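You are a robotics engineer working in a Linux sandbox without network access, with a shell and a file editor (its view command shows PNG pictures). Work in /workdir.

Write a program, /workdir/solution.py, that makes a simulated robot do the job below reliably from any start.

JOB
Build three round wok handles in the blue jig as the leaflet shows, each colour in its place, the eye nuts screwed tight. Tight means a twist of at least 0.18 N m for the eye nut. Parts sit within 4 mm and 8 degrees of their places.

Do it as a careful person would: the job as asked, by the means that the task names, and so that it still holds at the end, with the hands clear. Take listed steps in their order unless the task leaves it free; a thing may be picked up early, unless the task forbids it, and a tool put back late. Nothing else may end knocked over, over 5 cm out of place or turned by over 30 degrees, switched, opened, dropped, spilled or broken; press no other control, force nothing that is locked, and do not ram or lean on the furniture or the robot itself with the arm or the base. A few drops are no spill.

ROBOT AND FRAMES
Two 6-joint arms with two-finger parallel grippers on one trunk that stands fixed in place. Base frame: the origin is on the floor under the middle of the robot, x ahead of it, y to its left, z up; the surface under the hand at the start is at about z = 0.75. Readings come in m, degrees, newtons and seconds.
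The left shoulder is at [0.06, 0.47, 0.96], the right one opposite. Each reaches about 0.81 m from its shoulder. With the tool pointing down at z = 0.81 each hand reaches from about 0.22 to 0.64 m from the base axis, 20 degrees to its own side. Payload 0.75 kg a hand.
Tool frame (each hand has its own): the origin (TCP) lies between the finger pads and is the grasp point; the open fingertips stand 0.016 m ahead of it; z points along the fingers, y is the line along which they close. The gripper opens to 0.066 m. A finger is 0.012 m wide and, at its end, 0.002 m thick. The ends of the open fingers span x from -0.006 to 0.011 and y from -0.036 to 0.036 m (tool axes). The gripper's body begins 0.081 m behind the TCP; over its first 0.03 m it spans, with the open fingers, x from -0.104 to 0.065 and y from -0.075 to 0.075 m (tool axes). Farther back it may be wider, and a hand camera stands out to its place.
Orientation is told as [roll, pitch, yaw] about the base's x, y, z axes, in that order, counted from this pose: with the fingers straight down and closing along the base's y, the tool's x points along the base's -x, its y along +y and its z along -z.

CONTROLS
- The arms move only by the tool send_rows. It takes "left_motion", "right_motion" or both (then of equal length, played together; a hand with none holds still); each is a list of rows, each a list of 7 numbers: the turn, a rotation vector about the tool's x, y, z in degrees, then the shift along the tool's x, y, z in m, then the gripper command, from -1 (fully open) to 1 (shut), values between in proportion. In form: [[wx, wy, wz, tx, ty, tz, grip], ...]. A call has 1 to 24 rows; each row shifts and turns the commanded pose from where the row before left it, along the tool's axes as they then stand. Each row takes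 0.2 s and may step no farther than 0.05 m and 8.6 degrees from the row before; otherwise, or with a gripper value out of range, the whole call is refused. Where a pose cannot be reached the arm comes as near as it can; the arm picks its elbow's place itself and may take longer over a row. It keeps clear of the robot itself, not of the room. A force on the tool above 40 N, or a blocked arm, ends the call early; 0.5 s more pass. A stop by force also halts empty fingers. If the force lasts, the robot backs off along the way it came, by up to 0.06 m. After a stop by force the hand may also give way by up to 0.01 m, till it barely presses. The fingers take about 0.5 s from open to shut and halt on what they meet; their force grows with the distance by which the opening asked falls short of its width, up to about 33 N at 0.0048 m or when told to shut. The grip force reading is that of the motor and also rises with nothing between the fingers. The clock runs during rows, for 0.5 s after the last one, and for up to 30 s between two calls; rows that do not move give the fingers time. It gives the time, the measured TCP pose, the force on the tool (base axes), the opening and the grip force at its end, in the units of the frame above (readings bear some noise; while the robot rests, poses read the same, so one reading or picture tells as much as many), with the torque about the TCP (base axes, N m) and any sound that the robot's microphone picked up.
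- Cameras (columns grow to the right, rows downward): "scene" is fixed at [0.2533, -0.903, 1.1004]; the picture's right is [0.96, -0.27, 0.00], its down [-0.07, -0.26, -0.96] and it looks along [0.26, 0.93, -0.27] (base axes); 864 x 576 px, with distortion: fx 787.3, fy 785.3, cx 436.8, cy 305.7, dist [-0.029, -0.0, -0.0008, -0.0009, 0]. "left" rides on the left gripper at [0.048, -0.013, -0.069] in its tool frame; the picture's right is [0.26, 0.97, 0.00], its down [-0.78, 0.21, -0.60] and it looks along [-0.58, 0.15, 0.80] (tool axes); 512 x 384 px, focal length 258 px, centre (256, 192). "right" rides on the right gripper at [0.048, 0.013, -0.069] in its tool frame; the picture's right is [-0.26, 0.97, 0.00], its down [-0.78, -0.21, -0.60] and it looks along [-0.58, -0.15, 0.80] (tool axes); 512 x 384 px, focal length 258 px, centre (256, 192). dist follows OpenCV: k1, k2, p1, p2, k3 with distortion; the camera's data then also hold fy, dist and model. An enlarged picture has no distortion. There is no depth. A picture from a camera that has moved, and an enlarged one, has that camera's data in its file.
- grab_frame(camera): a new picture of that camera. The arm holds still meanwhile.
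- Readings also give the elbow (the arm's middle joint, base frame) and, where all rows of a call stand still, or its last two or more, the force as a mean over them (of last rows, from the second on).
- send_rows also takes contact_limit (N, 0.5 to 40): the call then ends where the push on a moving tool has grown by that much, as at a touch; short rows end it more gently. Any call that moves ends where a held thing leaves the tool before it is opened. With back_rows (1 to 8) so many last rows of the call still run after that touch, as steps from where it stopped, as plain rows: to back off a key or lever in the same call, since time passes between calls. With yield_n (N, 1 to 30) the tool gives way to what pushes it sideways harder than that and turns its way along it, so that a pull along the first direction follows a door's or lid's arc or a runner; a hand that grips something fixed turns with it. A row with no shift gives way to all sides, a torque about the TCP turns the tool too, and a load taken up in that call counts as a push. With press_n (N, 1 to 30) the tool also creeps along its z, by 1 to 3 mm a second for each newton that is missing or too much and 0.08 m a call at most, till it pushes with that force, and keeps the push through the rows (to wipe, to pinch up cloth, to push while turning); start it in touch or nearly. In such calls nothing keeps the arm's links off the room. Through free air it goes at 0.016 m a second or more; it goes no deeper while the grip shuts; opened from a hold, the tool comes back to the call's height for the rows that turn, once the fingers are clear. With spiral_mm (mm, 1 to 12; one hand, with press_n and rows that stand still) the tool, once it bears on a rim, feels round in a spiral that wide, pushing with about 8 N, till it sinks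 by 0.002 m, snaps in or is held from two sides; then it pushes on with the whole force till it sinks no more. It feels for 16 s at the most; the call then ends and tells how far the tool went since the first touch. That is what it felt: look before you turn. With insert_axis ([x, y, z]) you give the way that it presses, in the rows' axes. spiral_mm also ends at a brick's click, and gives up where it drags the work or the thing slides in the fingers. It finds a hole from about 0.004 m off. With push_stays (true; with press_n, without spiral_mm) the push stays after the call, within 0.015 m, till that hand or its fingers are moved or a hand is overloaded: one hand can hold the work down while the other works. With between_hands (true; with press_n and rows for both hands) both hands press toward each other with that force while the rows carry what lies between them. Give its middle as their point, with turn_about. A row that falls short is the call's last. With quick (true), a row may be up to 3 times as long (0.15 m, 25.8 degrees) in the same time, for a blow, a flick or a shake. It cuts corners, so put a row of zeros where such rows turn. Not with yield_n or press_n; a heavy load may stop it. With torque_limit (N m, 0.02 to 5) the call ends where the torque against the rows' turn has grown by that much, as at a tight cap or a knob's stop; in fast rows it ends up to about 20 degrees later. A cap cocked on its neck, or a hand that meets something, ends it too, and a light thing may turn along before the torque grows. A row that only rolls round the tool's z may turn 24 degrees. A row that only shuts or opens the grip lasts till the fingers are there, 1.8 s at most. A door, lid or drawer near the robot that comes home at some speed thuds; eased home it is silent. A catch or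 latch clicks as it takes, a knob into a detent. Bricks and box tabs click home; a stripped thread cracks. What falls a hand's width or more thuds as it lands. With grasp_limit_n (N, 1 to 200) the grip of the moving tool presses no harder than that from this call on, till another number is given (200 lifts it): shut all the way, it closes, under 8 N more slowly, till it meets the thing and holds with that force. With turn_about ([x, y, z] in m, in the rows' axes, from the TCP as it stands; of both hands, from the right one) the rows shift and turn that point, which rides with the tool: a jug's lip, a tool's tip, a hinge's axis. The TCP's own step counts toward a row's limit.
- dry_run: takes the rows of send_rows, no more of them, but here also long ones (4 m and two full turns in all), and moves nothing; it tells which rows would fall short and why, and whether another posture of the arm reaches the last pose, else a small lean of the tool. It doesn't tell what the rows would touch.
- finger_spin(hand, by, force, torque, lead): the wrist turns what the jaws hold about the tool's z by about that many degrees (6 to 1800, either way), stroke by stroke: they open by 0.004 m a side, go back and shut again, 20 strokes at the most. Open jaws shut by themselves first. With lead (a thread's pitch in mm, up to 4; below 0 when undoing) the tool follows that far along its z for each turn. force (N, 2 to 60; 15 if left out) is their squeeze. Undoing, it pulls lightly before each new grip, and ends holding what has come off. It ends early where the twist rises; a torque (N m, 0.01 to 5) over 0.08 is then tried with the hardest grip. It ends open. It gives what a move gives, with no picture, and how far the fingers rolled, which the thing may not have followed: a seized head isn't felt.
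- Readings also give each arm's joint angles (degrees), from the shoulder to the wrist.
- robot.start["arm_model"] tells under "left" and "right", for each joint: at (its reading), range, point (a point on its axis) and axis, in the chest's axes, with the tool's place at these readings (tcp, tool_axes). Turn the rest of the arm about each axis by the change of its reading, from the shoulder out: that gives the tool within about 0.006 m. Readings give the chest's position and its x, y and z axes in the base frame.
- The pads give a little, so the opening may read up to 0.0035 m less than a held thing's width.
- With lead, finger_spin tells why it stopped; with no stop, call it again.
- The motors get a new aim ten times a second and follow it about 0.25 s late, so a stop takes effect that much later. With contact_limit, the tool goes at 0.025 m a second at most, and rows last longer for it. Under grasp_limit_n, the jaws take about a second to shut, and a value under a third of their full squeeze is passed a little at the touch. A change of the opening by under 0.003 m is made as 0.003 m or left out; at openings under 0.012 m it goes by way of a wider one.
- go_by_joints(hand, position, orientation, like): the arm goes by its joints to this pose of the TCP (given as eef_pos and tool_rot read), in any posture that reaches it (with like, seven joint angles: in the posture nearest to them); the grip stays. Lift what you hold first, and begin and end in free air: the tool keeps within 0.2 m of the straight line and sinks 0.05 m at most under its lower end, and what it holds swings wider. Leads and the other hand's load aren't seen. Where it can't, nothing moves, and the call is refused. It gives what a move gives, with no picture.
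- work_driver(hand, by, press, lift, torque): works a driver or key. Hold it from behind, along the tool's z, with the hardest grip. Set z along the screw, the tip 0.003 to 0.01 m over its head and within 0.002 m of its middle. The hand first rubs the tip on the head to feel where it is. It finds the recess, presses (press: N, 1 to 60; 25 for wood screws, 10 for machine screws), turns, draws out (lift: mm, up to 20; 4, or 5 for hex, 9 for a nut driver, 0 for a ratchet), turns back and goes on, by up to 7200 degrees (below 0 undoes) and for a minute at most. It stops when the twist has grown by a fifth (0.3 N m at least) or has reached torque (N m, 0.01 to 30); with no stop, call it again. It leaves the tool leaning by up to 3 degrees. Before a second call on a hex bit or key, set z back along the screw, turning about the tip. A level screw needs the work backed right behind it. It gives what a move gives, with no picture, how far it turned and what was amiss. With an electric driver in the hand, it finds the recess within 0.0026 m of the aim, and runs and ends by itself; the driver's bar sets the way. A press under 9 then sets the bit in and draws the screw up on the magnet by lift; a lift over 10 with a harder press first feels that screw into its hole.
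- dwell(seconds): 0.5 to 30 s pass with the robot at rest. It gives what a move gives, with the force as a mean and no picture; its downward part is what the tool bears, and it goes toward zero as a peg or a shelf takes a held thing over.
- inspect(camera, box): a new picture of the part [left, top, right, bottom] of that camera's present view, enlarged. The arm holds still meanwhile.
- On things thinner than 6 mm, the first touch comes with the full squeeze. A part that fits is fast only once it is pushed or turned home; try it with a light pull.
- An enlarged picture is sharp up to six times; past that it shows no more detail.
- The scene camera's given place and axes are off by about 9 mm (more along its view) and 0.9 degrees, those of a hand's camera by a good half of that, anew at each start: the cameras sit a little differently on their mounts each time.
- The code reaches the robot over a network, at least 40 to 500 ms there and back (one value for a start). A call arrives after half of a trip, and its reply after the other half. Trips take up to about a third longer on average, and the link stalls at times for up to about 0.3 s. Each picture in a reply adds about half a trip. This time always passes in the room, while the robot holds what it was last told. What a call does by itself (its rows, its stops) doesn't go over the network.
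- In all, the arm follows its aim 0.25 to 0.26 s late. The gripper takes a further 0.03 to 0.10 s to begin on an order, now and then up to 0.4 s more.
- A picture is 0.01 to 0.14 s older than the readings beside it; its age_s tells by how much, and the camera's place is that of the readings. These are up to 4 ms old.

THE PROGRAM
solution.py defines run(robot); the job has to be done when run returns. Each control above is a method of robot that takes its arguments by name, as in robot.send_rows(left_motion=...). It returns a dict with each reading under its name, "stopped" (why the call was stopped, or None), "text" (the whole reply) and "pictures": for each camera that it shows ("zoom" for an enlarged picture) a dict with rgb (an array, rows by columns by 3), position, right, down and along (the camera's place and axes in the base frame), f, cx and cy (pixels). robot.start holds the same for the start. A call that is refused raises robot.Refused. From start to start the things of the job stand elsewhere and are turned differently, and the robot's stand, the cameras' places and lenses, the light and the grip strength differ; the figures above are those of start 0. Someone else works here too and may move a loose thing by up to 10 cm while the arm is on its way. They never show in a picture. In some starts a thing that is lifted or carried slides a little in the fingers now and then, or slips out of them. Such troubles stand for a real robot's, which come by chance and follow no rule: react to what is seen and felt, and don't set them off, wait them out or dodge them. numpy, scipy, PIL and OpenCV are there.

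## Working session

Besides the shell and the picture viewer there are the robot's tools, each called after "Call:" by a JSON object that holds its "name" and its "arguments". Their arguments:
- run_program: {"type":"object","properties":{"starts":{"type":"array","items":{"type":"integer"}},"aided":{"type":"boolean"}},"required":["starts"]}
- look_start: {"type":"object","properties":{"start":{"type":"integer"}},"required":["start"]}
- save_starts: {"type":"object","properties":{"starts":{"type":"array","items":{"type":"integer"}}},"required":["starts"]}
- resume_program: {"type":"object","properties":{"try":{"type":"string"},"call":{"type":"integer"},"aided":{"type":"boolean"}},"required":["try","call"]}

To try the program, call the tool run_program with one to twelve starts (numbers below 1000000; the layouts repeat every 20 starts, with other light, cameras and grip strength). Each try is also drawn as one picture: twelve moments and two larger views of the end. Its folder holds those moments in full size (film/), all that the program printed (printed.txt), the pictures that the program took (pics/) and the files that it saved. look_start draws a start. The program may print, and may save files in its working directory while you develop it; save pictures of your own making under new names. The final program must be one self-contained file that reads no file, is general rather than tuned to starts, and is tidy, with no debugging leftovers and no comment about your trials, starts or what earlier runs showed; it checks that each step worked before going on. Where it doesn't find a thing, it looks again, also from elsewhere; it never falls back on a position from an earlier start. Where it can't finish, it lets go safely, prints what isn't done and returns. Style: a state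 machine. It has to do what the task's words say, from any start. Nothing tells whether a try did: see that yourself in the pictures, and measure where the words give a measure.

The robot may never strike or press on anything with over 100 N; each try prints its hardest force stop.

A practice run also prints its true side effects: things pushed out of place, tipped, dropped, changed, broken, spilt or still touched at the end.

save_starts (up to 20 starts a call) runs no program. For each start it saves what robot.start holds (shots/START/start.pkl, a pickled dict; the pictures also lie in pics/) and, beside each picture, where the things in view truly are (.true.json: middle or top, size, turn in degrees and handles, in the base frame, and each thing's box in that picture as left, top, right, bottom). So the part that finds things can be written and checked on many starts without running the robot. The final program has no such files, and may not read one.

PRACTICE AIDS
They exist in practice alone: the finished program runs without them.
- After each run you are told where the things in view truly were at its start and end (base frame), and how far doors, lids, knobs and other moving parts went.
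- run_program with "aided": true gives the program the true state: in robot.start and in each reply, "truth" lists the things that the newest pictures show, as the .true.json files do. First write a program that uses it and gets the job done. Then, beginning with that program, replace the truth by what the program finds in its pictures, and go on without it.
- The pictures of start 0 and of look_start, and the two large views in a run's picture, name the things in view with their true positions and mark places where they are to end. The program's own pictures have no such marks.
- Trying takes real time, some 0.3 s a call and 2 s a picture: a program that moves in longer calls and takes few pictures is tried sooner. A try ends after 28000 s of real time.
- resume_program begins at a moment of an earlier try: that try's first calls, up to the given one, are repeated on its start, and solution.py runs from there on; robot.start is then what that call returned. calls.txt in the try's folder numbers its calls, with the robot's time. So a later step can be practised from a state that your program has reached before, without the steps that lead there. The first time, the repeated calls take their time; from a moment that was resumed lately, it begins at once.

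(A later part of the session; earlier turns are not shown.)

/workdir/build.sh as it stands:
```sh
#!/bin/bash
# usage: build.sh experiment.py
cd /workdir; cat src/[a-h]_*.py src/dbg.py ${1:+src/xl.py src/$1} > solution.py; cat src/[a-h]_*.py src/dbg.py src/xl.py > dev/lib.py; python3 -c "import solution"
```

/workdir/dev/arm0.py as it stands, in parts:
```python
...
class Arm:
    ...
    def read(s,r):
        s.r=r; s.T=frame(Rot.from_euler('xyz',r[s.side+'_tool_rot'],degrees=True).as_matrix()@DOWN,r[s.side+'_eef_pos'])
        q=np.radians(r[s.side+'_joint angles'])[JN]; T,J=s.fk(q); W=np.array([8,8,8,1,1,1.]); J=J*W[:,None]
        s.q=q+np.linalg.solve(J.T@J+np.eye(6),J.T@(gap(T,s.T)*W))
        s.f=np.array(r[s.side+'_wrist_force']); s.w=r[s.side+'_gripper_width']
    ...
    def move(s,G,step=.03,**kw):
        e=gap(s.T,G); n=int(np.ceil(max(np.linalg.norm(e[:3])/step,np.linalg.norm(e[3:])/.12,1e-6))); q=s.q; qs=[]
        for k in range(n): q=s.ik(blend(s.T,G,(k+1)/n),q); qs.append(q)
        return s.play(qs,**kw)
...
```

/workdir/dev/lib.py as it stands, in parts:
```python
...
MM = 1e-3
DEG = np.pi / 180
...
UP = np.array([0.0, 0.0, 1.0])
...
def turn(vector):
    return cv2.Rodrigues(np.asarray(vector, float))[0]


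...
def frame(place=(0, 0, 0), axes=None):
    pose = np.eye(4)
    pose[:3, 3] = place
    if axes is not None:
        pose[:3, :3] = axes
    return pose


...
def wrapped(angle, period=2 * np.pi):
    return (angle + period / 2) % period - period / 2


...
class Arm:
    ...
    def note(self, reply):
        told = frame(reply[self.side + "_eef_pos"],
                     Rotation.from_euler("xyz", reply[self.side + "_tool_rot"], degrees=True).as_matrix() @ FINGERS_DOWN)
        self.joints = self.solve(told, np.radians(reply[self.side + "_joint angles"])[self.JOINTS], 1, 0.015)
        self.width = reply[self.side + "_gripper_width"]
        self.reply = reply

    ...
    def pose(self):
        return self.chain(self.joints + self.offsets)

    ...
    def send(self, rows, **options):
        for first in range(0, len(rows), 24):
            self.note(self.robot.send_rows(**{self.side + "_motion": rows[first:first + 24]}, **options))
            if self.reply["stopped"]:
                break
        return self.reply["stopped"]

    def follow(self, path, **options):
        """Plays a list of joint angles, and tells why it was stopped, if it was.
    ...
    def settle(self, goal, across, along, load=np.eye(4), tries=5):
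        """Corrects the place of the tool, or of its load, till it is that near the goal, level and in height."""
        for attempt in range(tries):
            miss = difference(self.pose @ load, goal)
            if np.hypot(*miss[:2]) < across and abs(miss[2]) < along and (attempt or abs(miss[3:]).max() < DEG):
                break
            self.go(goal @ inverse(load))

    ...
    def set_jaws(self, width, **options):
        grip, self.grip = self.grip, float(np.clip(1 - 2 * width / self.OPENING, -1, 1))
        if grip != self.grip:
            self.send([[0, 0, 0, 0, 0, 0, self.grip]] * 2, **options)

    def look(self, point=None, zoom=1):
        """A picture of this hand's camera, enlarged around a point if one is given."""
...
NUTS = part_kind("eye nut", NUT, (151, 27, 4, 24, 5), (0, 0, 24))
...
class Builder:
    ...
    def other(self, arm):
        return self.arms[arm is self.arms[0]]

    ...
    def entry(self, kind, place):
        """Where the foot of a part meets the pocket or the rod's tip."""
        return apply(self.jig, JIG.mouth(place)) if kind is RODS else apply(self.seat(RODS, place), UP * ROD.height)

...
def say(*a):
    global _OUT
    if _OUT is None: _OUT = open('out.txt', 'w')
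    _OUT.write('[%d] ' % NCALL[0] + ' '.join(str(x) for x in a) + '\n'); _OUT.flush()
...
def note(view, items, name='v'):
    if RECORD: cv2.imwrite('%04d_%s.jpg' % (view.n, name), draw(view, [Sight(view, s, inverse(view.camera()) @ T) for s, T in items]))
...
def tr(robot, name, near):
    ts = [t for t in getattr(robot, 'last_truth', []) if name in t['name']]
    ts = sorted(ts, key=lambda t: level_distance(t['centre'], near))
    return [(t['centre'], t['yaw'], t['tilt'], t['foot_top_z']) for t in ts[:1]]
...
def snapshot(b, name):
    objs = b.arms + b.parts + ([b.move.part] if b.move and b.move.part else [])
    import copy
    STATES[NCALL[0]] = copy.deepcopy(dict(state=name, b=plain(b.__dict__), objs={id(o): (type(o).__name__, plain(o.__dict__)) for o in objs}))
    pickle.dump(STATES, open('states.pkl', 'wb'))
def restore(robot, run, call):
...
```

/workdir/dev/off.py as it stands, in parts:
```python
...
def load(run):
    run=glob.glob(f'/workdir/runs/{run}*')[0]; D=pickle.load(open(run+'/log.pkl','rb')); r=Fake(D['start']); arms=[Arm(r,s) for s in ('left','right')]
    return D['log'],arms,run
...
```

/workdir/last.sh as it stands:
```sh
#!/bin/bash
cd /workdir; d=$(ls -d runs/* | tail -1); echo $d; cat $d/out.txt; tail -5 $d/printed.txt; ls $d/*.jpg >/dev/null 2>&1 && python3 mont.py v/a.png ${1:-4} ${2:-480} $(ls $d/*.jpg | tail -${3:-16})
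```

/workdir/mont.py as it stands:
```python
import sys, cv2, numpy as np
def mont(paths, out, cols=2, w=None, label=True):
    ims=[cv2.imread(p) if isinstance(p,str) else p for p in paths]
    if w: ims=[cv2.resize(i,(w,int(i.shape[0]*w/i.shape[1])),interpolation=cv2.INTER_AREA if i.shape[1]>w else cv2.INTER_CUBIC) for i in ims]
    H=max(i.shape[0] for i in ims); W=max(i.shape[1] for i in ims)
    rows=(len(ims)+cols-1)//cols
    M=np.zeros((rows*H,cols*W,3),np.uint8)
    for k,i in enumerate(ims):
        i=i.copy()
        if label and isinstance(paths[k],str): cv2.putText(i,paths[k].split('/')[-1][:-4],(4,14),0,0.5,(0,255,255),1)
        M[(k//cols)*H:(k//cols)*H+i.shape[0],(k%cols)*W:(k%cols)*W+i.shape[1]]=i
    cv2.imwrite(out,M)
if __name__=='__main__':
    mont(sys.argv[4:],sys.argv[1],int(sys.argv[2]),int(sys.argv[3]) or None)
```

Call:
{"name": "resume_program", "arguments": {"try": "013_start3", "call": 264, "aided": true}}

```text
start 3: the program ran to its end; ended at 599 s after 9 calls; force stops 0; side effects: rg nut0 is still touched; picture: runs/014_start3/film.png
truly, at the start (base frame, m): socket rod middle [0.623, 0.285, 0.834], turned -90.0 degrees; flame guard middle [0.539, 0.294, 0.756], turned -74.0 degrees; beech long grip middle [0.625, -0.273, 0.781], turned -105.0 degrees; red grip band middle [0.337, 0.033, 0.756], turned -119.0 degrees; green grip end middle [0.628, -0.345, 0.765], turned -87.0 degrees; socket rod middle [0.623, 0.225, 0.834], turned -90.0 degrees; flame guard middle [0.534, 0.218, 0.756], turned -93.0 degrees; green long grip middle [0.546, -0.412, 0.781], turned -87.0 degrees; white grip band middle [0.332, 0.273, 0.756], turned -89.0 degrees; black grip end middle [0.557, -0.332, 0.765], turned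 -85.0 degrees; socket rod middle [0.623, 0.165, 0.834], turned -90.0 degrees; flame guard middle [0.424, 0.089, 0.756], turned -79.0 degrees; black long grip middle [0.593, -0.154, 0.781], turned -112.0 degrees; yellow grip band middle [0.463, 0.193, 0.756], turned -85.0 degrees; beech grip end middle [0.405, -0.252, 0.765], turned -112.0 degrees; eye nut middle [0.326, -0.196, 0.77], turned -68.0 degrees
truly, at the end (base frame, m): socket rod middle [0.623, 0.285, 0.834], turned -90.0 degrees; flame guard middle [0.539, 0.294, 0.756], turned -74.0 degrees; beech long grip middle [0.625, -0.273, 0.781], turned -105.0 degrees; red grip band middle [0.337, 0.033, 0.756], turned -119.0 degrees; green grip end middle [0.628, -0.345, 0.765], turned -87.0 degrees; socket rod middle [0.623, 0.225, 0.834], turned -90.0 degrees; flame guard middle [0.534, 0.218, 0.756], turned -93.0 degrees; green long grip middle [0.498, -0.03, 0.834], turned -56.0 degrees; white grip band middle [0.498, -0.03, 0.871], turned -64.0 degrees; black grip end middle [0.498, -0.03, 0.892], turned -64.0 degrees; socket rod middle [0.498, -0.03, 0.836], turned -89.0 degrees; flame guard middle [0.498, -0.03, 0.797], turned -121.0 degrees; black long grip middle [0.593, -0.154, 0.781], turned -112.0 degrees; yellow grip band middle [0.463, 0.193, 0.756], turned -85.0 degrees; beech grip end middle [0.405, -0.252, 0.765], turned -112.0 degrees; eye nut middle [0.499, -0.03, 0.933], turned 48.0 degrees
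```

```bash
cd /workdir && ./last.sh 5 384 20; python3 - <<'E'
import pickle
for l in pickle.load(open('/workdir/runs/014_start3/log.pkl','rb'))['log']:
    if l['kind']=='call' and l['name']=='finger_spin': print({k:v for k,v in l['r'].items() if k not in('truth',) and not k.startswith('left')}); break
E
```

```text
runs/014_start3
[265] start q [45.4  44.91 42.43 -0.91 73.41 -1.02] tcp [-1.16 -1.26 40.47] w 0.004 F [18.3, 18.8, 11.4] M [-0.24, 0.28, 0.01] [([0.498, -0.03, 0.933], -135.0, 0, [0.913, 0.953])] [([0.498, -0.03, 0.836], -90.0, 0, [0.756, 0.916])]
[266] STOP finger_spin the twist at the wrist rose to the torque asked for
[266] clock: 544.7 | left_eef_pos: [0.3802, 0.0579, 0.9349] | left_tool_rot: [5.1, -34.7, -54.9] | left_wrist_force: [1.4, 0.0, -0.3] | left_mean force: [0.61, -0.9, -0.62] | left_moment: [0.05, 0.01, -0.02] | left_gripper_width: 0.0658 | left_grasp_force: 0.1 | lef ... 0]]
fingers rolled: 43.0
strokes: 2
stopped: the twist at the wrist rose to the torque asked for
[267] spin q [45.69 43.79 44.26 -1.94 72.55 68.01] tcp [-2.84 -3.45 41.9 ] w 0.011 F [12.5, 10.9, 5.2] M [-0.23, 0.34, 0.01] [([0.498, -0.029, 0.933], 153.0, 0, [0.913, 0.953])] [([0.498, -0.029, 0.836], -91.0, 0, [0.756, 0.916])]
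[268] STOP finger_spin the twist at the wrist rose to the torque asked for
[268] clock: 558.3 | left_eef_pos: [0.3802, 0.0579, 0.9353] | left_tool_rot: [5.1, -34.7, -54.9] | left_wrist_force: [0.1, -0.2, -0.9] | left_mean force: [0.76, -0.62, -0.3] | left_moment: [0.0, -0.01, -0.01] | left_gripper_width: 0.0658 | left_grasp_force: 0.0 | le ... 0]]
fingers rolled: 26.0
strokes: 2
stopped: the twist at the wrist rose to the torque asked for
[269] spin q [ 45.65  43.74  44.78  -1.94  72.44 119.21] tcp [-3.42 -4.66 39.24] w 0.012 F [11.9, 12.8, 5.0] M [-0.28, 0.37, -0.01] [([0.498, -0.03, 0.933], 103.0, 0, [0.913, 0.953])] [([0.498, -0.03, 0.836], -93.0, 0, [0.756, 0.916])]
[270] STOP finger_spin the twist at the wrist rose to the torque asked for
[270] clock: 577.0 | left_eef_pos: [0.3801, 0.0576, 0.9357] | left_tool_rot: [5.1, -34.8, -54.9] | left_wrist_force: [0.3, -0.2, 0.1] | left_mean force: [0.6, -0.51, -0.05] | left_moment: [0.01, -0.02, -0.02] | left_gripper_width: 0.0658 | left_grasp_force: 0.1 | le ... 0]]
fingers rolled: 16.0
strokes: 2
stopped: the twist at the wrist rose to the torque asked for
[271] spin q [ 45.19  43.73  45.19  -0.61  72.6  175.28] tcp [-4.39 -6.33 36.54] w 0.0118 F [-4.4, -3.3, -1.1] M [-0.19, 0.05, -0.03] [([0.498, -0.03, 0.933], 49.0, 0, [0.912, 0.953])] [([0.498, -0.03, 0.836], -88.0, 0, [0.756, 0.916])]
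[272] STOP finger_spin the twist at the wrist rose to the torque asked for
[272] clock: 598.3 | left_eef_pos: [0.3801, 0.0576, 0.936] | left_tool_rot: [5.1, -34.8, -54.9] | left_wrist_force: [0.6, 0.1, 0.3] | left_mean force: [0.0, -0.21, -0.2] | left_moment: [0.01, -0.01, -0.01] | left_gripper_width: 0.0658 | left_grasp_force: 0.1 | left_ ... 0]]
fingers rolled: 0.0
strokes: 2
stopped: the twist at the wrist rose to the torque asked for
[273] spin q [ 44.48  43.7   45.43   0.9   72.43 175.29] tcp [-2.71 -8.33 35.52] w 0.0118 F [5.2, 5.8, 0.6] M [0.02, -0.16, -0.02] [([0.499, -0.03, 0.933], 48.0, 0, [0.912, 0.953])] [([0.498, -0.03, 0.836], -89.0, 0, [0.756, 0.916])]
{'stopped': 'the twist at the wrist rose to the torque asked for', 'text': 'clock: 544.7\nleft_eef_pos: [0.3802, 0.0579, 0.9349]\nleft_tool_rot: [5.1, -34.7, -54.9]\nleft_wrist_force: [1.4, 0.0, -0.3]\nleft_mean force: [0.61, -0.9, -0.62]\nleft_moment: [0.05, 0.01, -0.02]\nleft_gripper_width: 0.0658\nleft_grasp_force: 0.1\nleft_joint angles: [53.9, 15.9, 0.0, 100.5, -9.4, 29.2, 7.4]\nleft_elbow: [0.1419, 0.357, 1.232]\nright_eef_pos: [0.4956, -0.0331, 0.9573]\nright_tool_rot: [17.4, -9.0, -23.5]\nright_wrist_force: [12.5, 10.9, 5.2]\nright_mean force: [12.8, 13.15, 5.85]\nright_moment: [-0.23, 0.34, 0.01]\nright_gripper_width: 0.011\nright_grasp_force: 0.0\nright_joint angles: [45.7, 43.8, 0.0, 44.3, -1.9, 72.6, 68.0]\nright_elbow: [0.235, -0.2909, 1.1349]\nchest position: [0.0, 0.0001, 0.96]\nchest axes: [[1.0, 0.0, 0.0], [0.0, 1.0, 0.0], [0.0, 0.0, 1.0]]\nfingers rolled: 43.0\nstrokes: 2\nstopped: the twist at the wrist rose to the torque asked for', 'clock': 544.7, 'right_eef_pos': [0.4956, -0.0331, 0.9573], 'right_tool_rot': [17.4, -9.0, -23.5], 'right_wrist_force': [12.5, 10.9, 5.2], 'right_mean force':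 [12.8, 13.15, 5.85], 'right_moment': [-0.23, 0.34, 0.01], 'right_gripper_width': 0.011, 'right_grasp_force': 0.0, 'right_joint angles': [45.7, 43.8, 0.0, 44.3, -1.9, 72.6, 68.0], 'right_elbow': [0.235, -0.2909, 1.1349], 'chest position': [0.0, 0.0001, 0.96], 'chest axes': [[1.0, 0.0, 0.0], [0.0, 1.0, 0.0], [0.0, 0.0, 1.0]], 'fingers rolled': 43.0, 'strokes': 2}
```

View /workdir/v/a.png

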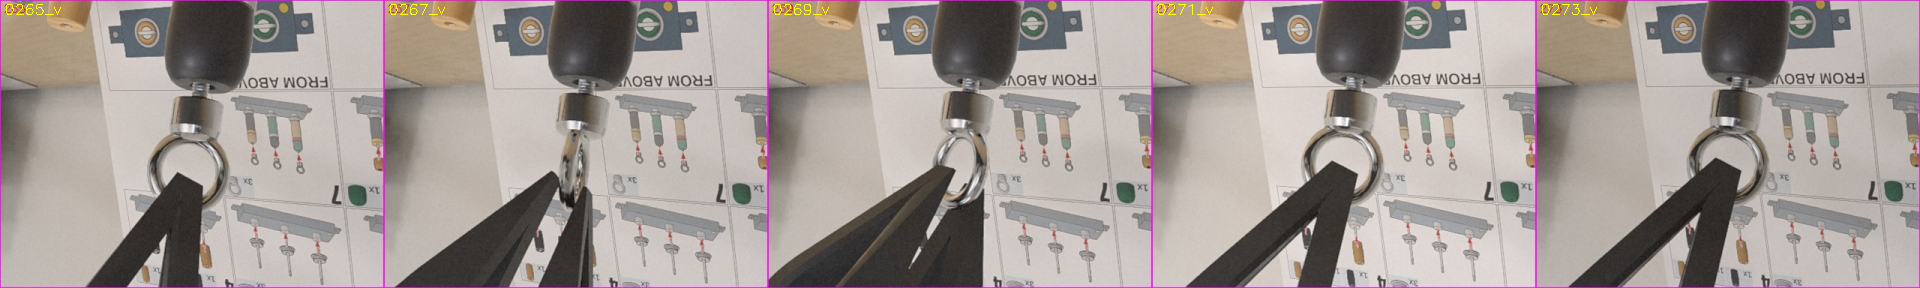

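```bash
cd /workdir && cat > src/x7.py <<'E'
def rep(robot, b, tag, pic=True):
    a = b.move.arm; w = b.other(a); tip = b.entry(NUTS, b.move.place)
    if pic: v = w.look(tip + UP * .01, 3.5); note(v, [])
    r = a.reply
    say(tag, 'roll %.1f' % (a.joints[5] / DEG), 'tcp', (a.pose[:3, 3] - tip) * 1e3, 'w', a.width, r[a.side + '_grasp_force'], 'Mz %.2f' % (a.pose[:3, 2] @ r[a.side + '_moment']), tr(robot, 'nut', tip), tr(robot, 'rod', tip)[0][:3])
def roll(a, to, step=22.5, **kw):
    by = to - a.joints[5] / DEG; n = int(np.ceil(abs(by) / step))
    return a.send([[0, 0, by / n, 0, 0, 0, a.grip]] * n, **kw)
def run2(robot):
    b, _ = restore(robot, '013', 264); a = b.move.arm
    a.follow([]); a.set_jaws(.009); rep(robot, b, 'fork')
    for k in range(16):
        s = roll(a, 165, torque_limit=.1); rep(robot, b, 'turned', k % 2 == 0 or s)
        if s: break
        a.set_jaws(.05); roll(a, -25); a.set_jaws(.009)
    snapshot(b, 'screw')
E
./build.sh x7.py
```

```text
(no output)
```

Call:
{"name": "resume_program", "arguments": {"try": "013_start3", "call": 264, "aided": true}}

```text
start 3: the program ran to its end; ended at 686 s after 75 calls; force stops 0; side effects: rg nut0 is still touched; picture: runs/015_start3/film.png
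truly, at the start (base frame, m): socket rod middle [0.623, 0.285, 0.834], turned -90.0 degrees; flame guard middle [0.539, 0.294, 0.756], turned -74.0 degrees; beech long grip middle [0.625, -0.273, 0.781], turned -105.0 degrees; red grip band middle [0.337, 0.033, 0.756], turned -119.0 degrees; green grip end middle [0.628, -0.345, 0.765], turned -87.0 degrees; socket rod middle [0.623, 0.225, 0.834], turned -90.0 degrees; flame guard middle [0.534, 0.218, 0.756], turned -93.0 degrees; green long grip middle [0.546, -0.412, 0.781], turned -87.0 degrees; white grip band middle [0.332, 0.273, 0.756], turned -89.0 degrees; black grip end middle [0.557, -0.332, 0.765], turned -85.0 degrees; socket rod middle [0.623, 0.165, 0.834], turned -90.0 degrees; flame guard middle [0.424, 0.089, 0.756], turned -79.0 degrees; black long grip middle [0.593, -0.154, 0.781], turned -112.0 degrees; yellow grip band middle [0.463, 0.193, 0.756], turned -85.0 degrees; beech grip end middle [0.405, -0.252, 0.765], turned -112.0 degrees; eye nut middle [0.326, -0.196, 0.77], turned -68.0 degrees
truly, at the end (base frame, m): socket rod middle [0.623, 0.285, 0.834], turned -90.0 degrees; flame guard middle [0.539, 0.294, 0.756], turned -74.0 degrees; beech long grip middle [0.625, -0.273, 0.781], turned -105.0 degrees; red grip band middle [0.337, 0.033, 0.756], turned -119.0 degrees; green grip end middle [0.628, -0.345, 0.765], turned -87.0 degrees; socket rod middle [0.623, 0.225, 0.834], turned -90.0 degrees; flame guard middle [0.534, 0.218, 0.756], turned -93.0 degrees; green long grip middle [0.499, -0.029, 0.834], turned -49.0 degrees; white grip band middle [0.499, -0.029, 0.871], turned -55.0 degrees; black grip end middle [0.499, -0.029, 0.892], turned -55.0 degrees; socket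 rod middle [0.499, -0.03, 0.836], turned -90.0 degrees; flame guard middle [0.499, -0.03, 0.797], turned -116.0 degrees; black long grip middle [0.593, -0.154, 0.781], turned -112.0 degrees; yellow grip band middle [0.463, 0.193, 0.756], turned -85.0 degrees; beech grip end middle [0.405, -0.252, 0.765], turned -112.0 degrees; eye nut middle [0.5, -0.03, 0.932], turned -17.0 degrees
```

```bash
cd /workdir && ./last.sh 5 384 20
```

```text
runs/015_start3
[267] fork roll -1.0 tcp [-1.63 -1.77 40.43] w 0.0083 0.1 Mz 0.02 [([0.498, -0.03, 0.933], -135.0, 0, [0.913, 0.953])] ([0.498, -0.03, 0.836], -90.0, 0)
[269] turned roll 164.2 tcp [-2.62 -3.61 39.96] w 0.0088 1.5 Mz -0.09 [([0.5, -0.028, 0.933], 75.0, 1, [0.912, 0.953])] ([0.499, -0.029, 0.836], -93.0, 1)
[273] turned roll 164.2 tcp [-0.72 -3.   47.26] w 0.008 0.1 Mz -0.06 [([0.498, -0.019, 0.932], -5.0, 4, [0.912, 0.953])] ([0.498, -0.025, 0.836], -90.0, 4)
[278] turned roll 164.2 tcp [-1.83 -1.83 48.75] w 0.01 0.0 Mz 0.00 [([0.501, -0.023, 0.933], -5.0, 3, [0.912, 0.953])] ([0.499, -0.027, 0.836], -90.0, 3)
[282] turned roll 164.5 tcp [-1.99 -2.28 48.09] w 0.0092 0.1 Mz -0.06 [([0.501, -0.021, 0.933], -9.0, 3, [0.912, 0.953])] ([0.499, -0.026, 0.836], -90.0, 3)
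[287] turned roll 164.3 tcp [-1.91 -1.88 49.66] w 0.009 0.1 Mz -0.01 [([0.498, -0.031, 0.932], -9.0, 0, [0.912, 0.953])] ([0.498, -0.03, 0.836], -90.0, 0)
[291] turned roll 164.2 tcp [-1.82 -1.48 50.3 ] w 0.0095 0.1 Mz -0.03 [([0.498, -0.026, 0.932], -9.0, 1, [0.912, 0.953])] ([0.498, -0.028, 0.836], -90.0, 1)
[296] turned roll 164.2 tcp [-1.54 -0.96 52.06] w 0.009 0.2 Mz -0.01 [([0.498, -0.03, 0.932], -9.0, 0, [0.912, 0.953])] ([0.498, -0.03, 0.836], -90.0, 0)
[300] turned roll 164.0 tcp [-1.47 -1.67 50.14] w 0.0095 0.0 Mz -0.05 [([0.499, -0.026, 0.933], -9.0, 1, [0.912, 0.953])] ([0.498, -0.028, 0.836], -90.0, 1)
[305] turned roll 164.0 tcp [-2.18 -1.84 48.61] w 0.0092 0.0 Mz 0.00 [([0.501, -0.023, 0.933], -9.0, 3, [0.912, 0.953])] ([0.499, -0.027, 0.836], -90.0, 3)
[309] turned roll 164.5 tcp [-1.45 -1.95 50.79] w 0.01 0.1 Mz 0.01 [([0.498, -0.03, 0.932], -9.0, 0, [0.912, 0.953])] ([0.498, -0.03, 0.836], -90.0, 0)
[314] turned roll 164.3 tcp [-2.25 -1.63 46.64] w 0.01 0.0 Mz -0.02 [([0.504, -0.021, 0.933], -9.0, 4, [0.912, 0.954])] ([0.5, -0.026, 0.836], -90.0, 4)
[318] turned roll 164.1 tcp [-1.92 -1.53 49.64] w 0.01 0.0 Mz -0.03 [([0.499, -0.025, 0.933], -9.0, 2, [0.912, 0.953])] ([0.498, -0.028, 0.836], -90.0, 2)
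[323] turned roll 164.1 tcp [-1.85 -1.85 47.62] w 0.01 0.1 Mz -0.03 [([0.502, -0.021, 0.933], -9.0, 3, [0.912, 0.954])] ([0.5, -0.026, 0.836], -90.0, 3)
[327] turned roll 164.0 tcp [-1.37 -1.86 49.82] w 0.01 0.0 Mz -0.02 [([0.499, -0.025, 0.933], -9.0, 2, [0.912, 0.953])] ([0.498, -0.028, 0.836], -90.0, 2)
[332] turned roll 164.3 tcp [-0.92 -0.74 49.97] w 0.01 0.1 Mz -0.05 [([0.499, -0.026, 0.932], -9.0, 1, [0.912, 0.953])] ([0.498, -0.028, 0.836], -90.0, 1)
[336] turned roll 164.5 tcp [-1.42 -2.74 48.47] w 0.0083 0.0 Mz -0.03 [([0.497, -0.021, 0.932], -17.0, 3, [0.911, 0.954])] ([0.498, -0.026, 0.836], -90.0, 3)
```

View /workdir/v/a.png

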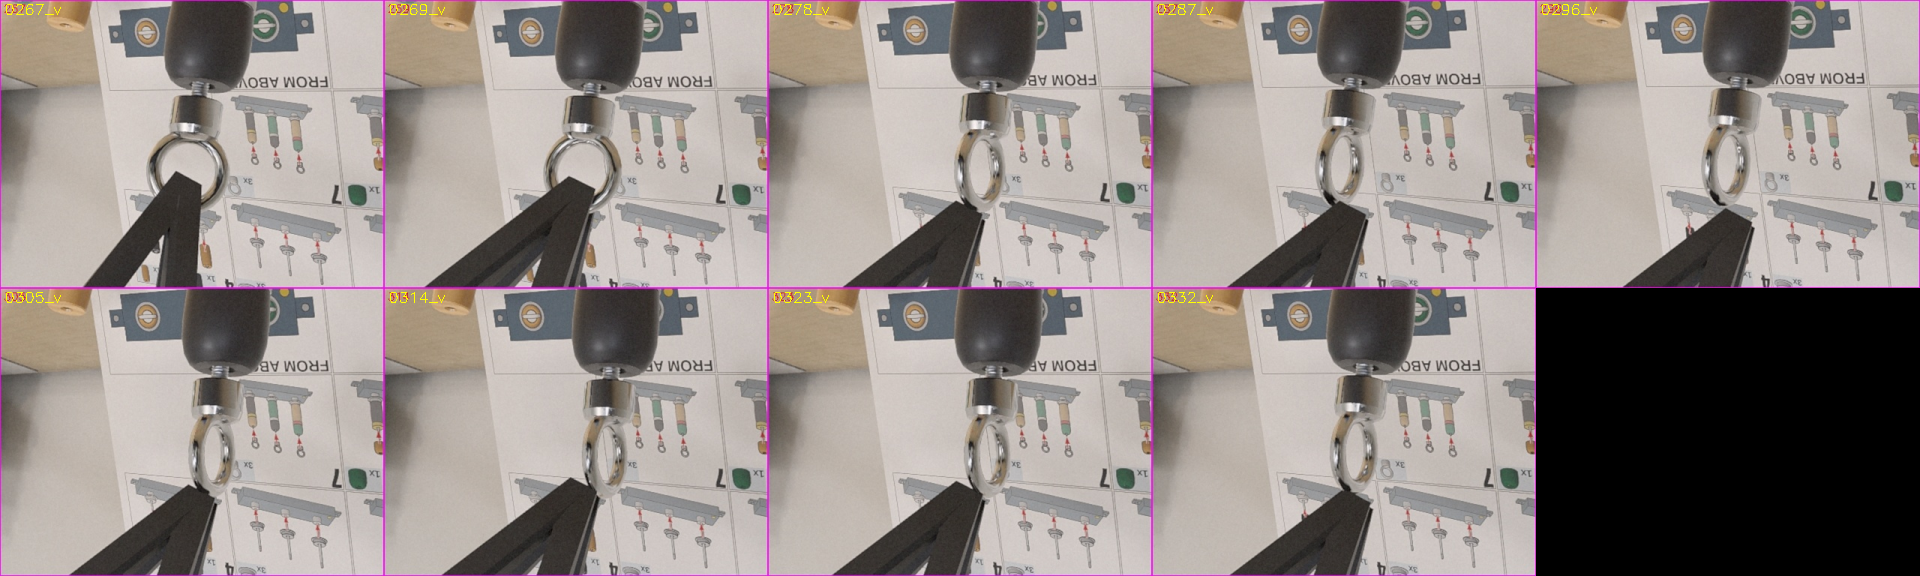

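```bash
cd /workdir && python3 - <<'E'
s=open('src/x7.py').read()
s=s[:s.index('def run2')]+'''def run2(robot):
    b, _ = restore(robot, '013', 264); a = b.move.arm; tip = b.entry(NUTS, 1)
    a.follow([]); axes = a.pose[:3, :3]; z0 = .913; base = a.joints[5]
    az0 = -135
    for k in range(16):
        a.set_jaws(.05); t = tr(robot, 'nut', tip)[0]
        want = wrapped((az0 - t[1]) * DEG + 60 * DEG, np.pi) - 60 * DEG
        roll(a, (want + base) / DEG); rep(robot, b, 'back', False)
        G = frame((*tip[:2], tip[2] + .033 - k * .0005), axes @ turn(UP * want)); a.settle(G, 1.2 * MM, 2 * MM)
        a.grip = 1; a.send([[0, 0, 0, 0, 0, 0, 1]] * 2, grasp_limit_n=10 if k < 5 else 5); rep(robot, b, 'shut', False)
        s = roll(a, min(165, a.joints[5] / DEG + 180), torque_limit=.15); rep(robot, b, 'turned', True); snapshot(b, 'screw')
        if s and t[3][0] < .909: break
'''
open('src/x7.py','w').write(s)
E
./build.sh x7.py
```

```text
(no output)
```

Call:
{"name": "resume_program", "arguments": {"try": "013_start3", "call": 264, "aided": true}}

```text
start 3: the program ran to its end; ended at 740 s after 83 calls; force stops 0; side effects: rg nut0 is still touched; picture: runs/016_start3/film.png
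truly, at the start (base frame, m): socket rod middle [0.623, 0.285, 0.834], turned -90.0 degrees; flame guard middle [0.539, 0.294, 0.756], turned -74.0 degrees; beech long grip middle [0.625, -0.273, 0.781], turned -105.0 degrees; red grip band middle [0.337, 0.033, 0.756], turned -119.0 degrees; green grip end middle [0.628, -0.345, 0.765], turned -87.0 degrees; socket rod middle [0.623, 0.225, 0.834], turned -90.0 degrees; flame guard middle [0.534, 0.218, 0.756], turned -93.0 degrees; green long grip middle [0.546, -0.412, 0.781], turned -87.0 degrees; white grip band middle [0.332, 0.273, 0.756], turned -89.0 degrees; black grip end middle [0.557, -0.332, 0.765], turned -85.0 degrees; socket rod middle [0.623, 0.165, 0.834], turned -90.0 degrees; flame guard middle [0.424, 0.089, 0.756], turned -79.0 degrees; black long grip middle [0.593, -0.154, 0.781], turned -112.0 degrees; yellow grip band middle [0.463, 0.193, 0.756], turned -85.0 degrees; beech grip end middle [0.405, -0.252, 0.765], turned -112.0 degrees; eye nut middle [0.326, -0.196, 0.77], turned -68.0 degrees
truly, at the end (base frame, m): flame guard middle [0.539, 0.294, 0.756], turned -74.0 degrees; beech long grip middle [0.625, -0.273, 0.781], turned -105.0 degrees; red grip band middle [0.337, 0.033, 0.756], turned -119.0 degrees; green grip end middle [0.628, -0.345, 0.765], turned -87.0 degrees; socket rod middle [0.623, 0.225, 0.834], turned -90.0 degrees; flame guard middle [0.534, 0.218, 0.756], turned -93.0 degrees; green long grip middle [0.495, -0.026, 0.834], turned -55.0 degrees; white grip band middle [0.493, -0.024, 0.871], turned -62.0 degrees; black grip end middle [0.492, -0.023, 0.892], turned -62.0 degrees; socket rod middle [0.495, -0.026, 0.836], turned -90.0 degrees; flame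 guard middle [0.497, -0.028, 0.798], turned -122.0 degrees; black long grip middle [0.593, -0.154, 0.781], turned -112.0 degrees; yellow grip band middle [0.463, 0.193, 0.756], turned -85.0 degrees; beech grip end middle [0.405, -0.252, 0.765], turned -112.0 degrees; eye nut middle [0.49, -0.021, 0.927], turned -157.0 degrees; eye nut middle [0.465, -0.252, 0.77], turned -124.0 degrees
```

```bash
cd /workdir && ./last.sh 6 320 20 | cut -c1-200
```

```text
runs/016_start3
[267] back roll -1.0 tcp [-1.61 -1.85 40.43] w 0.0503 0.1 Mz -0.01 [([0.498, -0.03, 0.933], -135.0, 0, [0.913, 0.953])] ([0.498, -0.03, 0.836], -90.0, 0)
[271] shut roll -1.0 tcp [ 1.7   2.01 33.02] w 0.004 10.6 Mz 0.03 [([0.499, -0.03, 0.933], -135.0, 0, [0.913, 0.953])] ([0.498, -0.03, 0.836], -90.0, 0)
[273] turned roll 164.7 tcp [ 1.1  -0.03 32.61] w 0.003 8.0 Mz -0.05 [([0.503, -0.025, 0.933], 61.0, 2, [0.912, 0.954])] ([0.5, -0.028, 0.837], -92.0, 2)
[275] back roll -16.3 tcp [ 0.9   0.47 31.57] w 0.05 0.0 Mz 0.05 [([0.498, -0.03, 0.933], 61.0, 0, [0.912, 0.953])] ([0.498, -0.03, 0.836], -91.0, 0)
[276] shut roll -16.8 tcp [ 1.01  1.53 31.74] w 0.0025 10.4 Mz 0.03 [([0.499, -0.029, 0.933], 61.0, 1, [0.912, 0.953])] ([0.499, -0.029, 0.836], -91.0, 1)
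[278] turned roll 162.2 tcp [ 2.19 -1.82 29.86] w 0.0027 8.3 Mz -0.08 [([0.503, -0.026, 0.932], -116.0, 2, [0.911, 0.953])] ([0.5, -0.028, 0.836], -92.0, 2)
[280] back roll -20.1 tcp [ 1.93  0.75 31.56] w 0.0505 0.0 Mz -0.01 [([0.498, -0.03, 0.932], -115.0, 0, [0.912, 0.952])] ([0.498, -0.03, 0.836], -90.0, 0)
[283] shut roll -21.1 tcp [-0.15  1.37 31.05] w 0.0025 14.9 Mz 0.05 [([0.498, -0.029, 0.932], -115.0, 0, [0.912, 0.952])] ([0.498, -0.03, 0.836], -90.0, 0)
[285] turned roll 158.8 tcp [ 1.59 -0.37 33.28] w 0.003 9.0 Mz -0.05 [([0.502, -0.026, 0.934], 67.0, 2, [0.914, 0.955])] ([0.5, -0.028, 0.839], -92.0, 2)
[287] back roll -23.0 tcp [ 1.29  0.75 33.92] w 0.0503 0.1 Mz 0.01 [([0.498, -0.03, 0.932], 68.0, 0, [0.911, 0.952])] ([0.498, -0.03, 0.836], -91.0, 0)
[289] shut roll -24.5 tcp [ 0.06  1.11 35.63] w 0.0043 10.6 Mz 0.03 [([0.499, -0.03, 0.932], 68.0, 0, [0.911, 0.952])] ([0.498, -0.03, 0.836], -91.0, 0)
[291] turned roll 154.7 tcp [ 0.1   0.07 30.62] w 0.0032 7.9 Mz -0.10 [([0.5, -0.026, 0.931], -109.0, 2, [0.911, 0.952])] ([0.499, -0.028, 0.836], -92.0, 2)
[293] back roll -26.1 tcp [-0.06  0.38 34.43] w 0.05 0.0 Mz 0.03 [([0.498, -0.03, 0.931], -109.0, 0, [0.911, 0.951])] ([0.498, -0.03, 0.836], -92.0, 0)
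[295] shut roll -27.3 tcp [-0.14  1.45 30.57] w 0.0027 10.7 Mz 0.03 [([0.499, -0.029, 0.931], -108.0, 0, [0.911, 0.951])] ([0.498, -0.03, 0.836], -92.0, 0)
[297] turned roll 152.0 tcp [-0.25 -0.59 29.18] w 0.003 8.8 Mz -0.12 [([0.5, -0.026, 0.931], 74.0, 2, [0.91, 0.951])] ([0.499, -0.028, 0.836], -92.0, 2)
[299] back roll -29.9 tcp [-0.24  0.22 29.  ] w 0.0498 0.1 Mz -0.00 [([0.498, -0.03, 0.931], 75.0, 0, [0.91, 0.951])] ([0.498, -0.03, 0.836], -91.0, 0)
[304] shut roll -30.8 tcp [ 0.7   0.41 32.21] w 0.0032 6.4 Mz 0.06 [([0.5, -0.03, 0.931], 75.0, 0, [0.91, 0.951])] ([0.499, -0.03, 0.836], -92.0, 1)
[306] turned roll 148.4 tcp [ 0.98 -1.26 29.28] w 0.0035 4.9 Mz -0.10 [([0.501, -0.027, 0.93], -102.0, 2, [0.91, 0.951])] ([0.499, -0.028, 0.836], -92.0, 2)
[308] back roll -34.2 tcp [ 1.13 -0.02 35.62] w 0.0495 0.0 Mz 0.01 [([0.498, -0.03, 0.93], -101.0, 0, [0.91, 0.95])] ([0.498, -0.03, 0.836], -92.0, 0)
[310] shut roll -35.3 tcp [-1.83  0.38 29.32] w 0.0035 3.3 Mz 0.05 [([0.497, -0.03, 0.93], -98.0, 1, [0.91, 0.95])] ([0.498, -0.03, 0.836], -90.0, 0)
[312] turned roll 143.7 tcp [ 0.17 -1.19 28.73] w 0.0035 4.2 Mz -0.07 [([0.5, -0.026, 0.93], 83.0, 1, [0.909, 0.95])] ([0.499, -0.028, 0.836], -92.0, 1)
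[314] back roll -38.6 tcp [-1.35 -0.08 27.9 ] w 0.0498 0.2 Mz 0.02 [([0.498, -0.03, 0.93], 84.0, 0, [0.909, 0.95])] ([0.498, -0.03, 0.836], -92.0, 0)
[316] shut roll -40.9 tcp [-0.33  0.79 31.66] w 0.0035 7.0 Mz 0.03 [([0.499, -0.03, 0.93], 86.0, 0, [0.909, 0.95])] ([0.499, -0.029, 0.836], -90.0, 0)
[318] turned roll 138.2 tcp [ 1.02 -1.41 31.32] w 0.004 5.7 Mz -0.02 [([0.501, -0.027, 0.931], -92.0, 1, [0.91, 0.952])] ([0.499, -0.029, 0.838], -93.0, 1)
[320] back roll -43.7 tcp [ 1.32  0.51 33.17] w 0.0498 0.1 Mz -0.01 [([0.498, -0.03, 0.929], -91.0, 0, [0.909, 0.949])] ([0.498, -0.03, 0.836], -91.0, 0)
[322] shut roll -45.4 tcp [-1.25  0.4  25.82] w 0.0073 12.8 Mz -0.02 [([0.499, -0.029, 0.929], -87.0, 0, [0.909, 0.95])] ([0.499, -0.029, 0.836], -89.0, 0)
[324] turned roll 133.7 tcp [-1.12 -1.02 25.66] w 0.0075 2.4 Mz -0.05 [([0.499, -0.03, 0.929], 90.0, 1, [0.908, 0.949])] ([0.499, -0.03, 0.836], -93.0, 1)
[326] back roll -45.0 tcp [ 0.07 -0.59 27.44] w 0.0505 0.0 Mz 0.07 [([0.498, -0.03, 0.929], 90.0, 0, [0.908, 0.949])] ([0.498, -0.03, 0.836], -93.0, 0)
[327] shut roll -45.5 tcp [ 0.01  0.92 30.28] w 0.0035 7.2 Mz -0.01 [([0.499, -0.029, 0.929], 91.0, 1, [0.908, 0.949])] ([0.499, -0.03, 0.836], -92.0, 1)
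[329] turned roll 133.4 tcp [ 0.39 -0.92 28.08] w 0.004 4.7 Mz -0.12 [([0.499, -0.026, 0.928], -87.0, 1, [0.908, 0.949])] ([0.499, -0.028, 0.836], -92.0, 1)
[331] back roll -49.3 tcp [-0.55 -0.08 31.76] w 0.0498 0.1 Mz -0.00 [([0.498, -0.03, 0.928], -86.0, 0, [0.908, 0.948])] ([0.498, -0.03, 0.836], -92.0, 0)
[333] shut roll -50.3 tcp [-0.88  1.49 27.26] w 0.004 3.7 Mz 0.04 [([0.498, -0.029, 0.928], -84.0, 0, [0.908, 0.948])] ([0.498, -0.03, 0.836], -90.0, 0)
[335] turned roll 128.6 tcp [ 1.63 -1.34 26.85] w 0.004 6.3 Mz -0.07 [([0.5, -0.026, 0.928], 100.0, 1, [0.907, 0.949])] ([0.499, -0.028, 0.836], -92.0, 1)
[337] back roll -54.8 tcp [ 0.75 -0.75 25.66] w 0.0498 0.1 Mz 0.06 [([0.498, -0.03, 0.928], 100.0, 0, [0.907, 0.948])] ([0.498, -0.03, 0.836], -92.0, 0)
[340] shut roll -55.9 tcp [ 0.9   0.91 27.53] w 0.004 3.5 Mz 0.04 [([0.5, -0.029, 0.928], 102.0, 1, [0.907, 0.948])] ([0.499, -0.03, 0.836], -91.0, 1)
[342] turned roll 123.6 tcp [ 1.36 -2.01 27.76] w 0.004 6.0 Mz -0.08 [([0.5, -0.028, 0.928], -77.0, 1, [0.907, 0.948])] ([0.499, -0.029, 0.836], -93.0, 1)
[344] back roll -59.1 tcp [ 0.52 -0.74 27.47] w 0.05 0.0 Mz 0.02 [([0.498, -0.03, 0.927], -76.0, 0, [0.907, 0.947])] ([0.498, -0.03, 0.836], -92.0, 0)
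[345] shut roll -59.8 tcp [ 0.02  0.15 28.01] w 0.0037 7.1 Mz 0.01 [([0.5, -0.03, 0.927], -74.0, 0, [0.907, 0.948])] ([0.499, -0.03, 0.836], -91.0, 0)
[346] STOP send_rows stopped in row 8 (right hand): the held thing left the tool; the commanded pose is now the measured one
[347] turned roll 114.6 tcp [ 2.15 -1.   30.27] w 0.0 6.0 Mz 0.08 [([0.49, -0.021, 0.927], -157.0, 4, [0.906, 0.948])] ([0.495, -0.026, 0.836], -90.0, 4)
```

View /workdir/v/a.png

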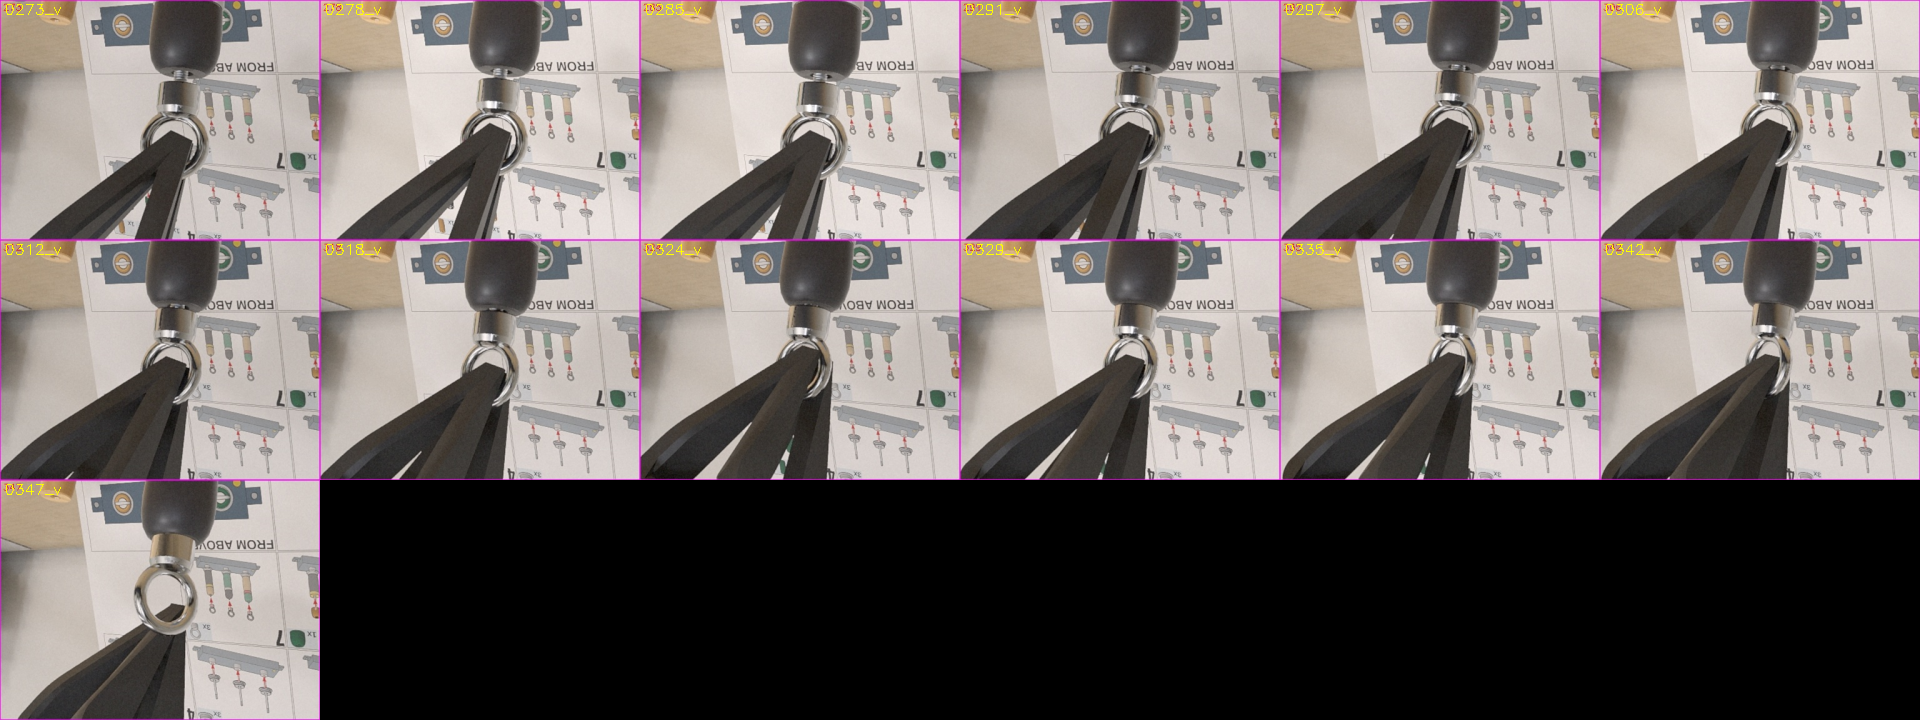

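```bash
cd /workdir && python3 - <<'E'
s=open('src/x7.py').read()
s=s[:s.index('def run2')]+'''def run2(robot):
    b, _ = restore(robot, '016', 342); a = b.move.arm; tip = b.entry(NUTS, 1)
    a.set_jaws(.05); roll(a, -60)
    a.grip = 1; a.send([[0, 0, 0, 0, 0, 0, 1]] * 2, grasp_limit_n=200); rep(robot, b, 'shut', False)
    for k in range(30):
        s = a.send([[0, 0, 2.5 if k > 3 else 6, 0, 0, 0, 1]] * 2); rep(robot, b, 'turned', k % 5 == 4)
        if s: break
    a.set_jaws(.05); rep(robot, b, 'open')
'''
open('src/x7.py','w').write(s)
E
./build.sh x7.py
```

```text
(no output)
```

Call:
{"name": "resume_program", "arguments": {"try": "016_start3", "call": 342, "aided": true}}

```text
start 3: the program ran to its end; ended at 779 s after 41 calls; force stops 0; side effects: none; picture: runs/017_start3/film.png
truly, at the start (base frame, m): socket rod middle [0.623, 0.285, 0.834], turned -90.0 degrees; flame guard middle [0.539, 0.294, 0.756], turned -74.0 degrees; beech long grip middle [0.625, -0.273, 0.781], turned -105.0 degrees; red grip band middle [0.337, 0.033, 0.756], turned -119.0 degrees; green grip end middle [0.628, -0.345, 0.765], turned -87.0 degrees; socket rod middle [0.623, 0.225, 0.834], turned -90.0 degrees; flame guard middle [0.534, 0.218, 0.756], turned -93.0 degrees; green long grip middle [0.546, -0.412, 0.781], turned -87.0 degrees; white grip band middle [0.332, 0.273, 0.756], turned -89.0 degrees; black grip end middle [0.557, -0.332, 0.765], turned -85.0 degrees; socket rod middle [0.623, 0.165, 0.834], turned -90.0 degrees; flame guard middle [0.424, 0.089, 0.756], turned -79.0 degrees; black long grip middle [0.593, -0.154, 0.781], turned -112.0 degrees; yellow grip band middle [0.463, 0.193, 0.756], turned -85.0 degrees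; beech grip end middle [0.405, -0.252, 0.765], turned -112.0 degrees; eye nut middle [0.326, -0.196, 0.77], turned -68.0 degrees
truly, at the end (base frame, m): socket rod middle [0.623, 0.285, 0.834], turned -90.0 degrees; flame guard middle [0.539, 0.294, 0.756], turned -74.0 degrees; beech long grip middle [0.625, -0.273, 0.781], turned -105.0 degrees; red grip band middle [0.337, 0.033, 0.756], turned -119.0 degrees; green grip end middle [0.628, -0.345, 0.765], turned -87.0 degrees; socket rod middle [0.623, 0.225, 0.834], turned -90.0 degrees; flame guard middle [0.534, 0.218, 0.756], turned -93.0 degrees; green long grip middle [0.498, -0.03, 0.834], turned -64.0 degrees; white grip band middle [0.498, -0.03, 0.871], turned -70.0 degrees; black grip end middle [0.498, -0.03, 0.892], turned -71.0 degrees; socket rod middle [0.498, -0.03, 0.836], turned -90.0 degrees; flame guard middle [0.498, -0.03, 0.797], turned -131.0 degrees; black long grip middle [0.593, -0.154, 0.781], turned -112.0 degrees; yellow grip band middle [0.463, 0.193, 0.756], turned -85.0 degrees; beech grip end middle [0.405, -0.252, 0.765], turned -112.0 degrees; eye nut middle [0.498, -0.03, 0.927], turned 176.0 degrees
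```

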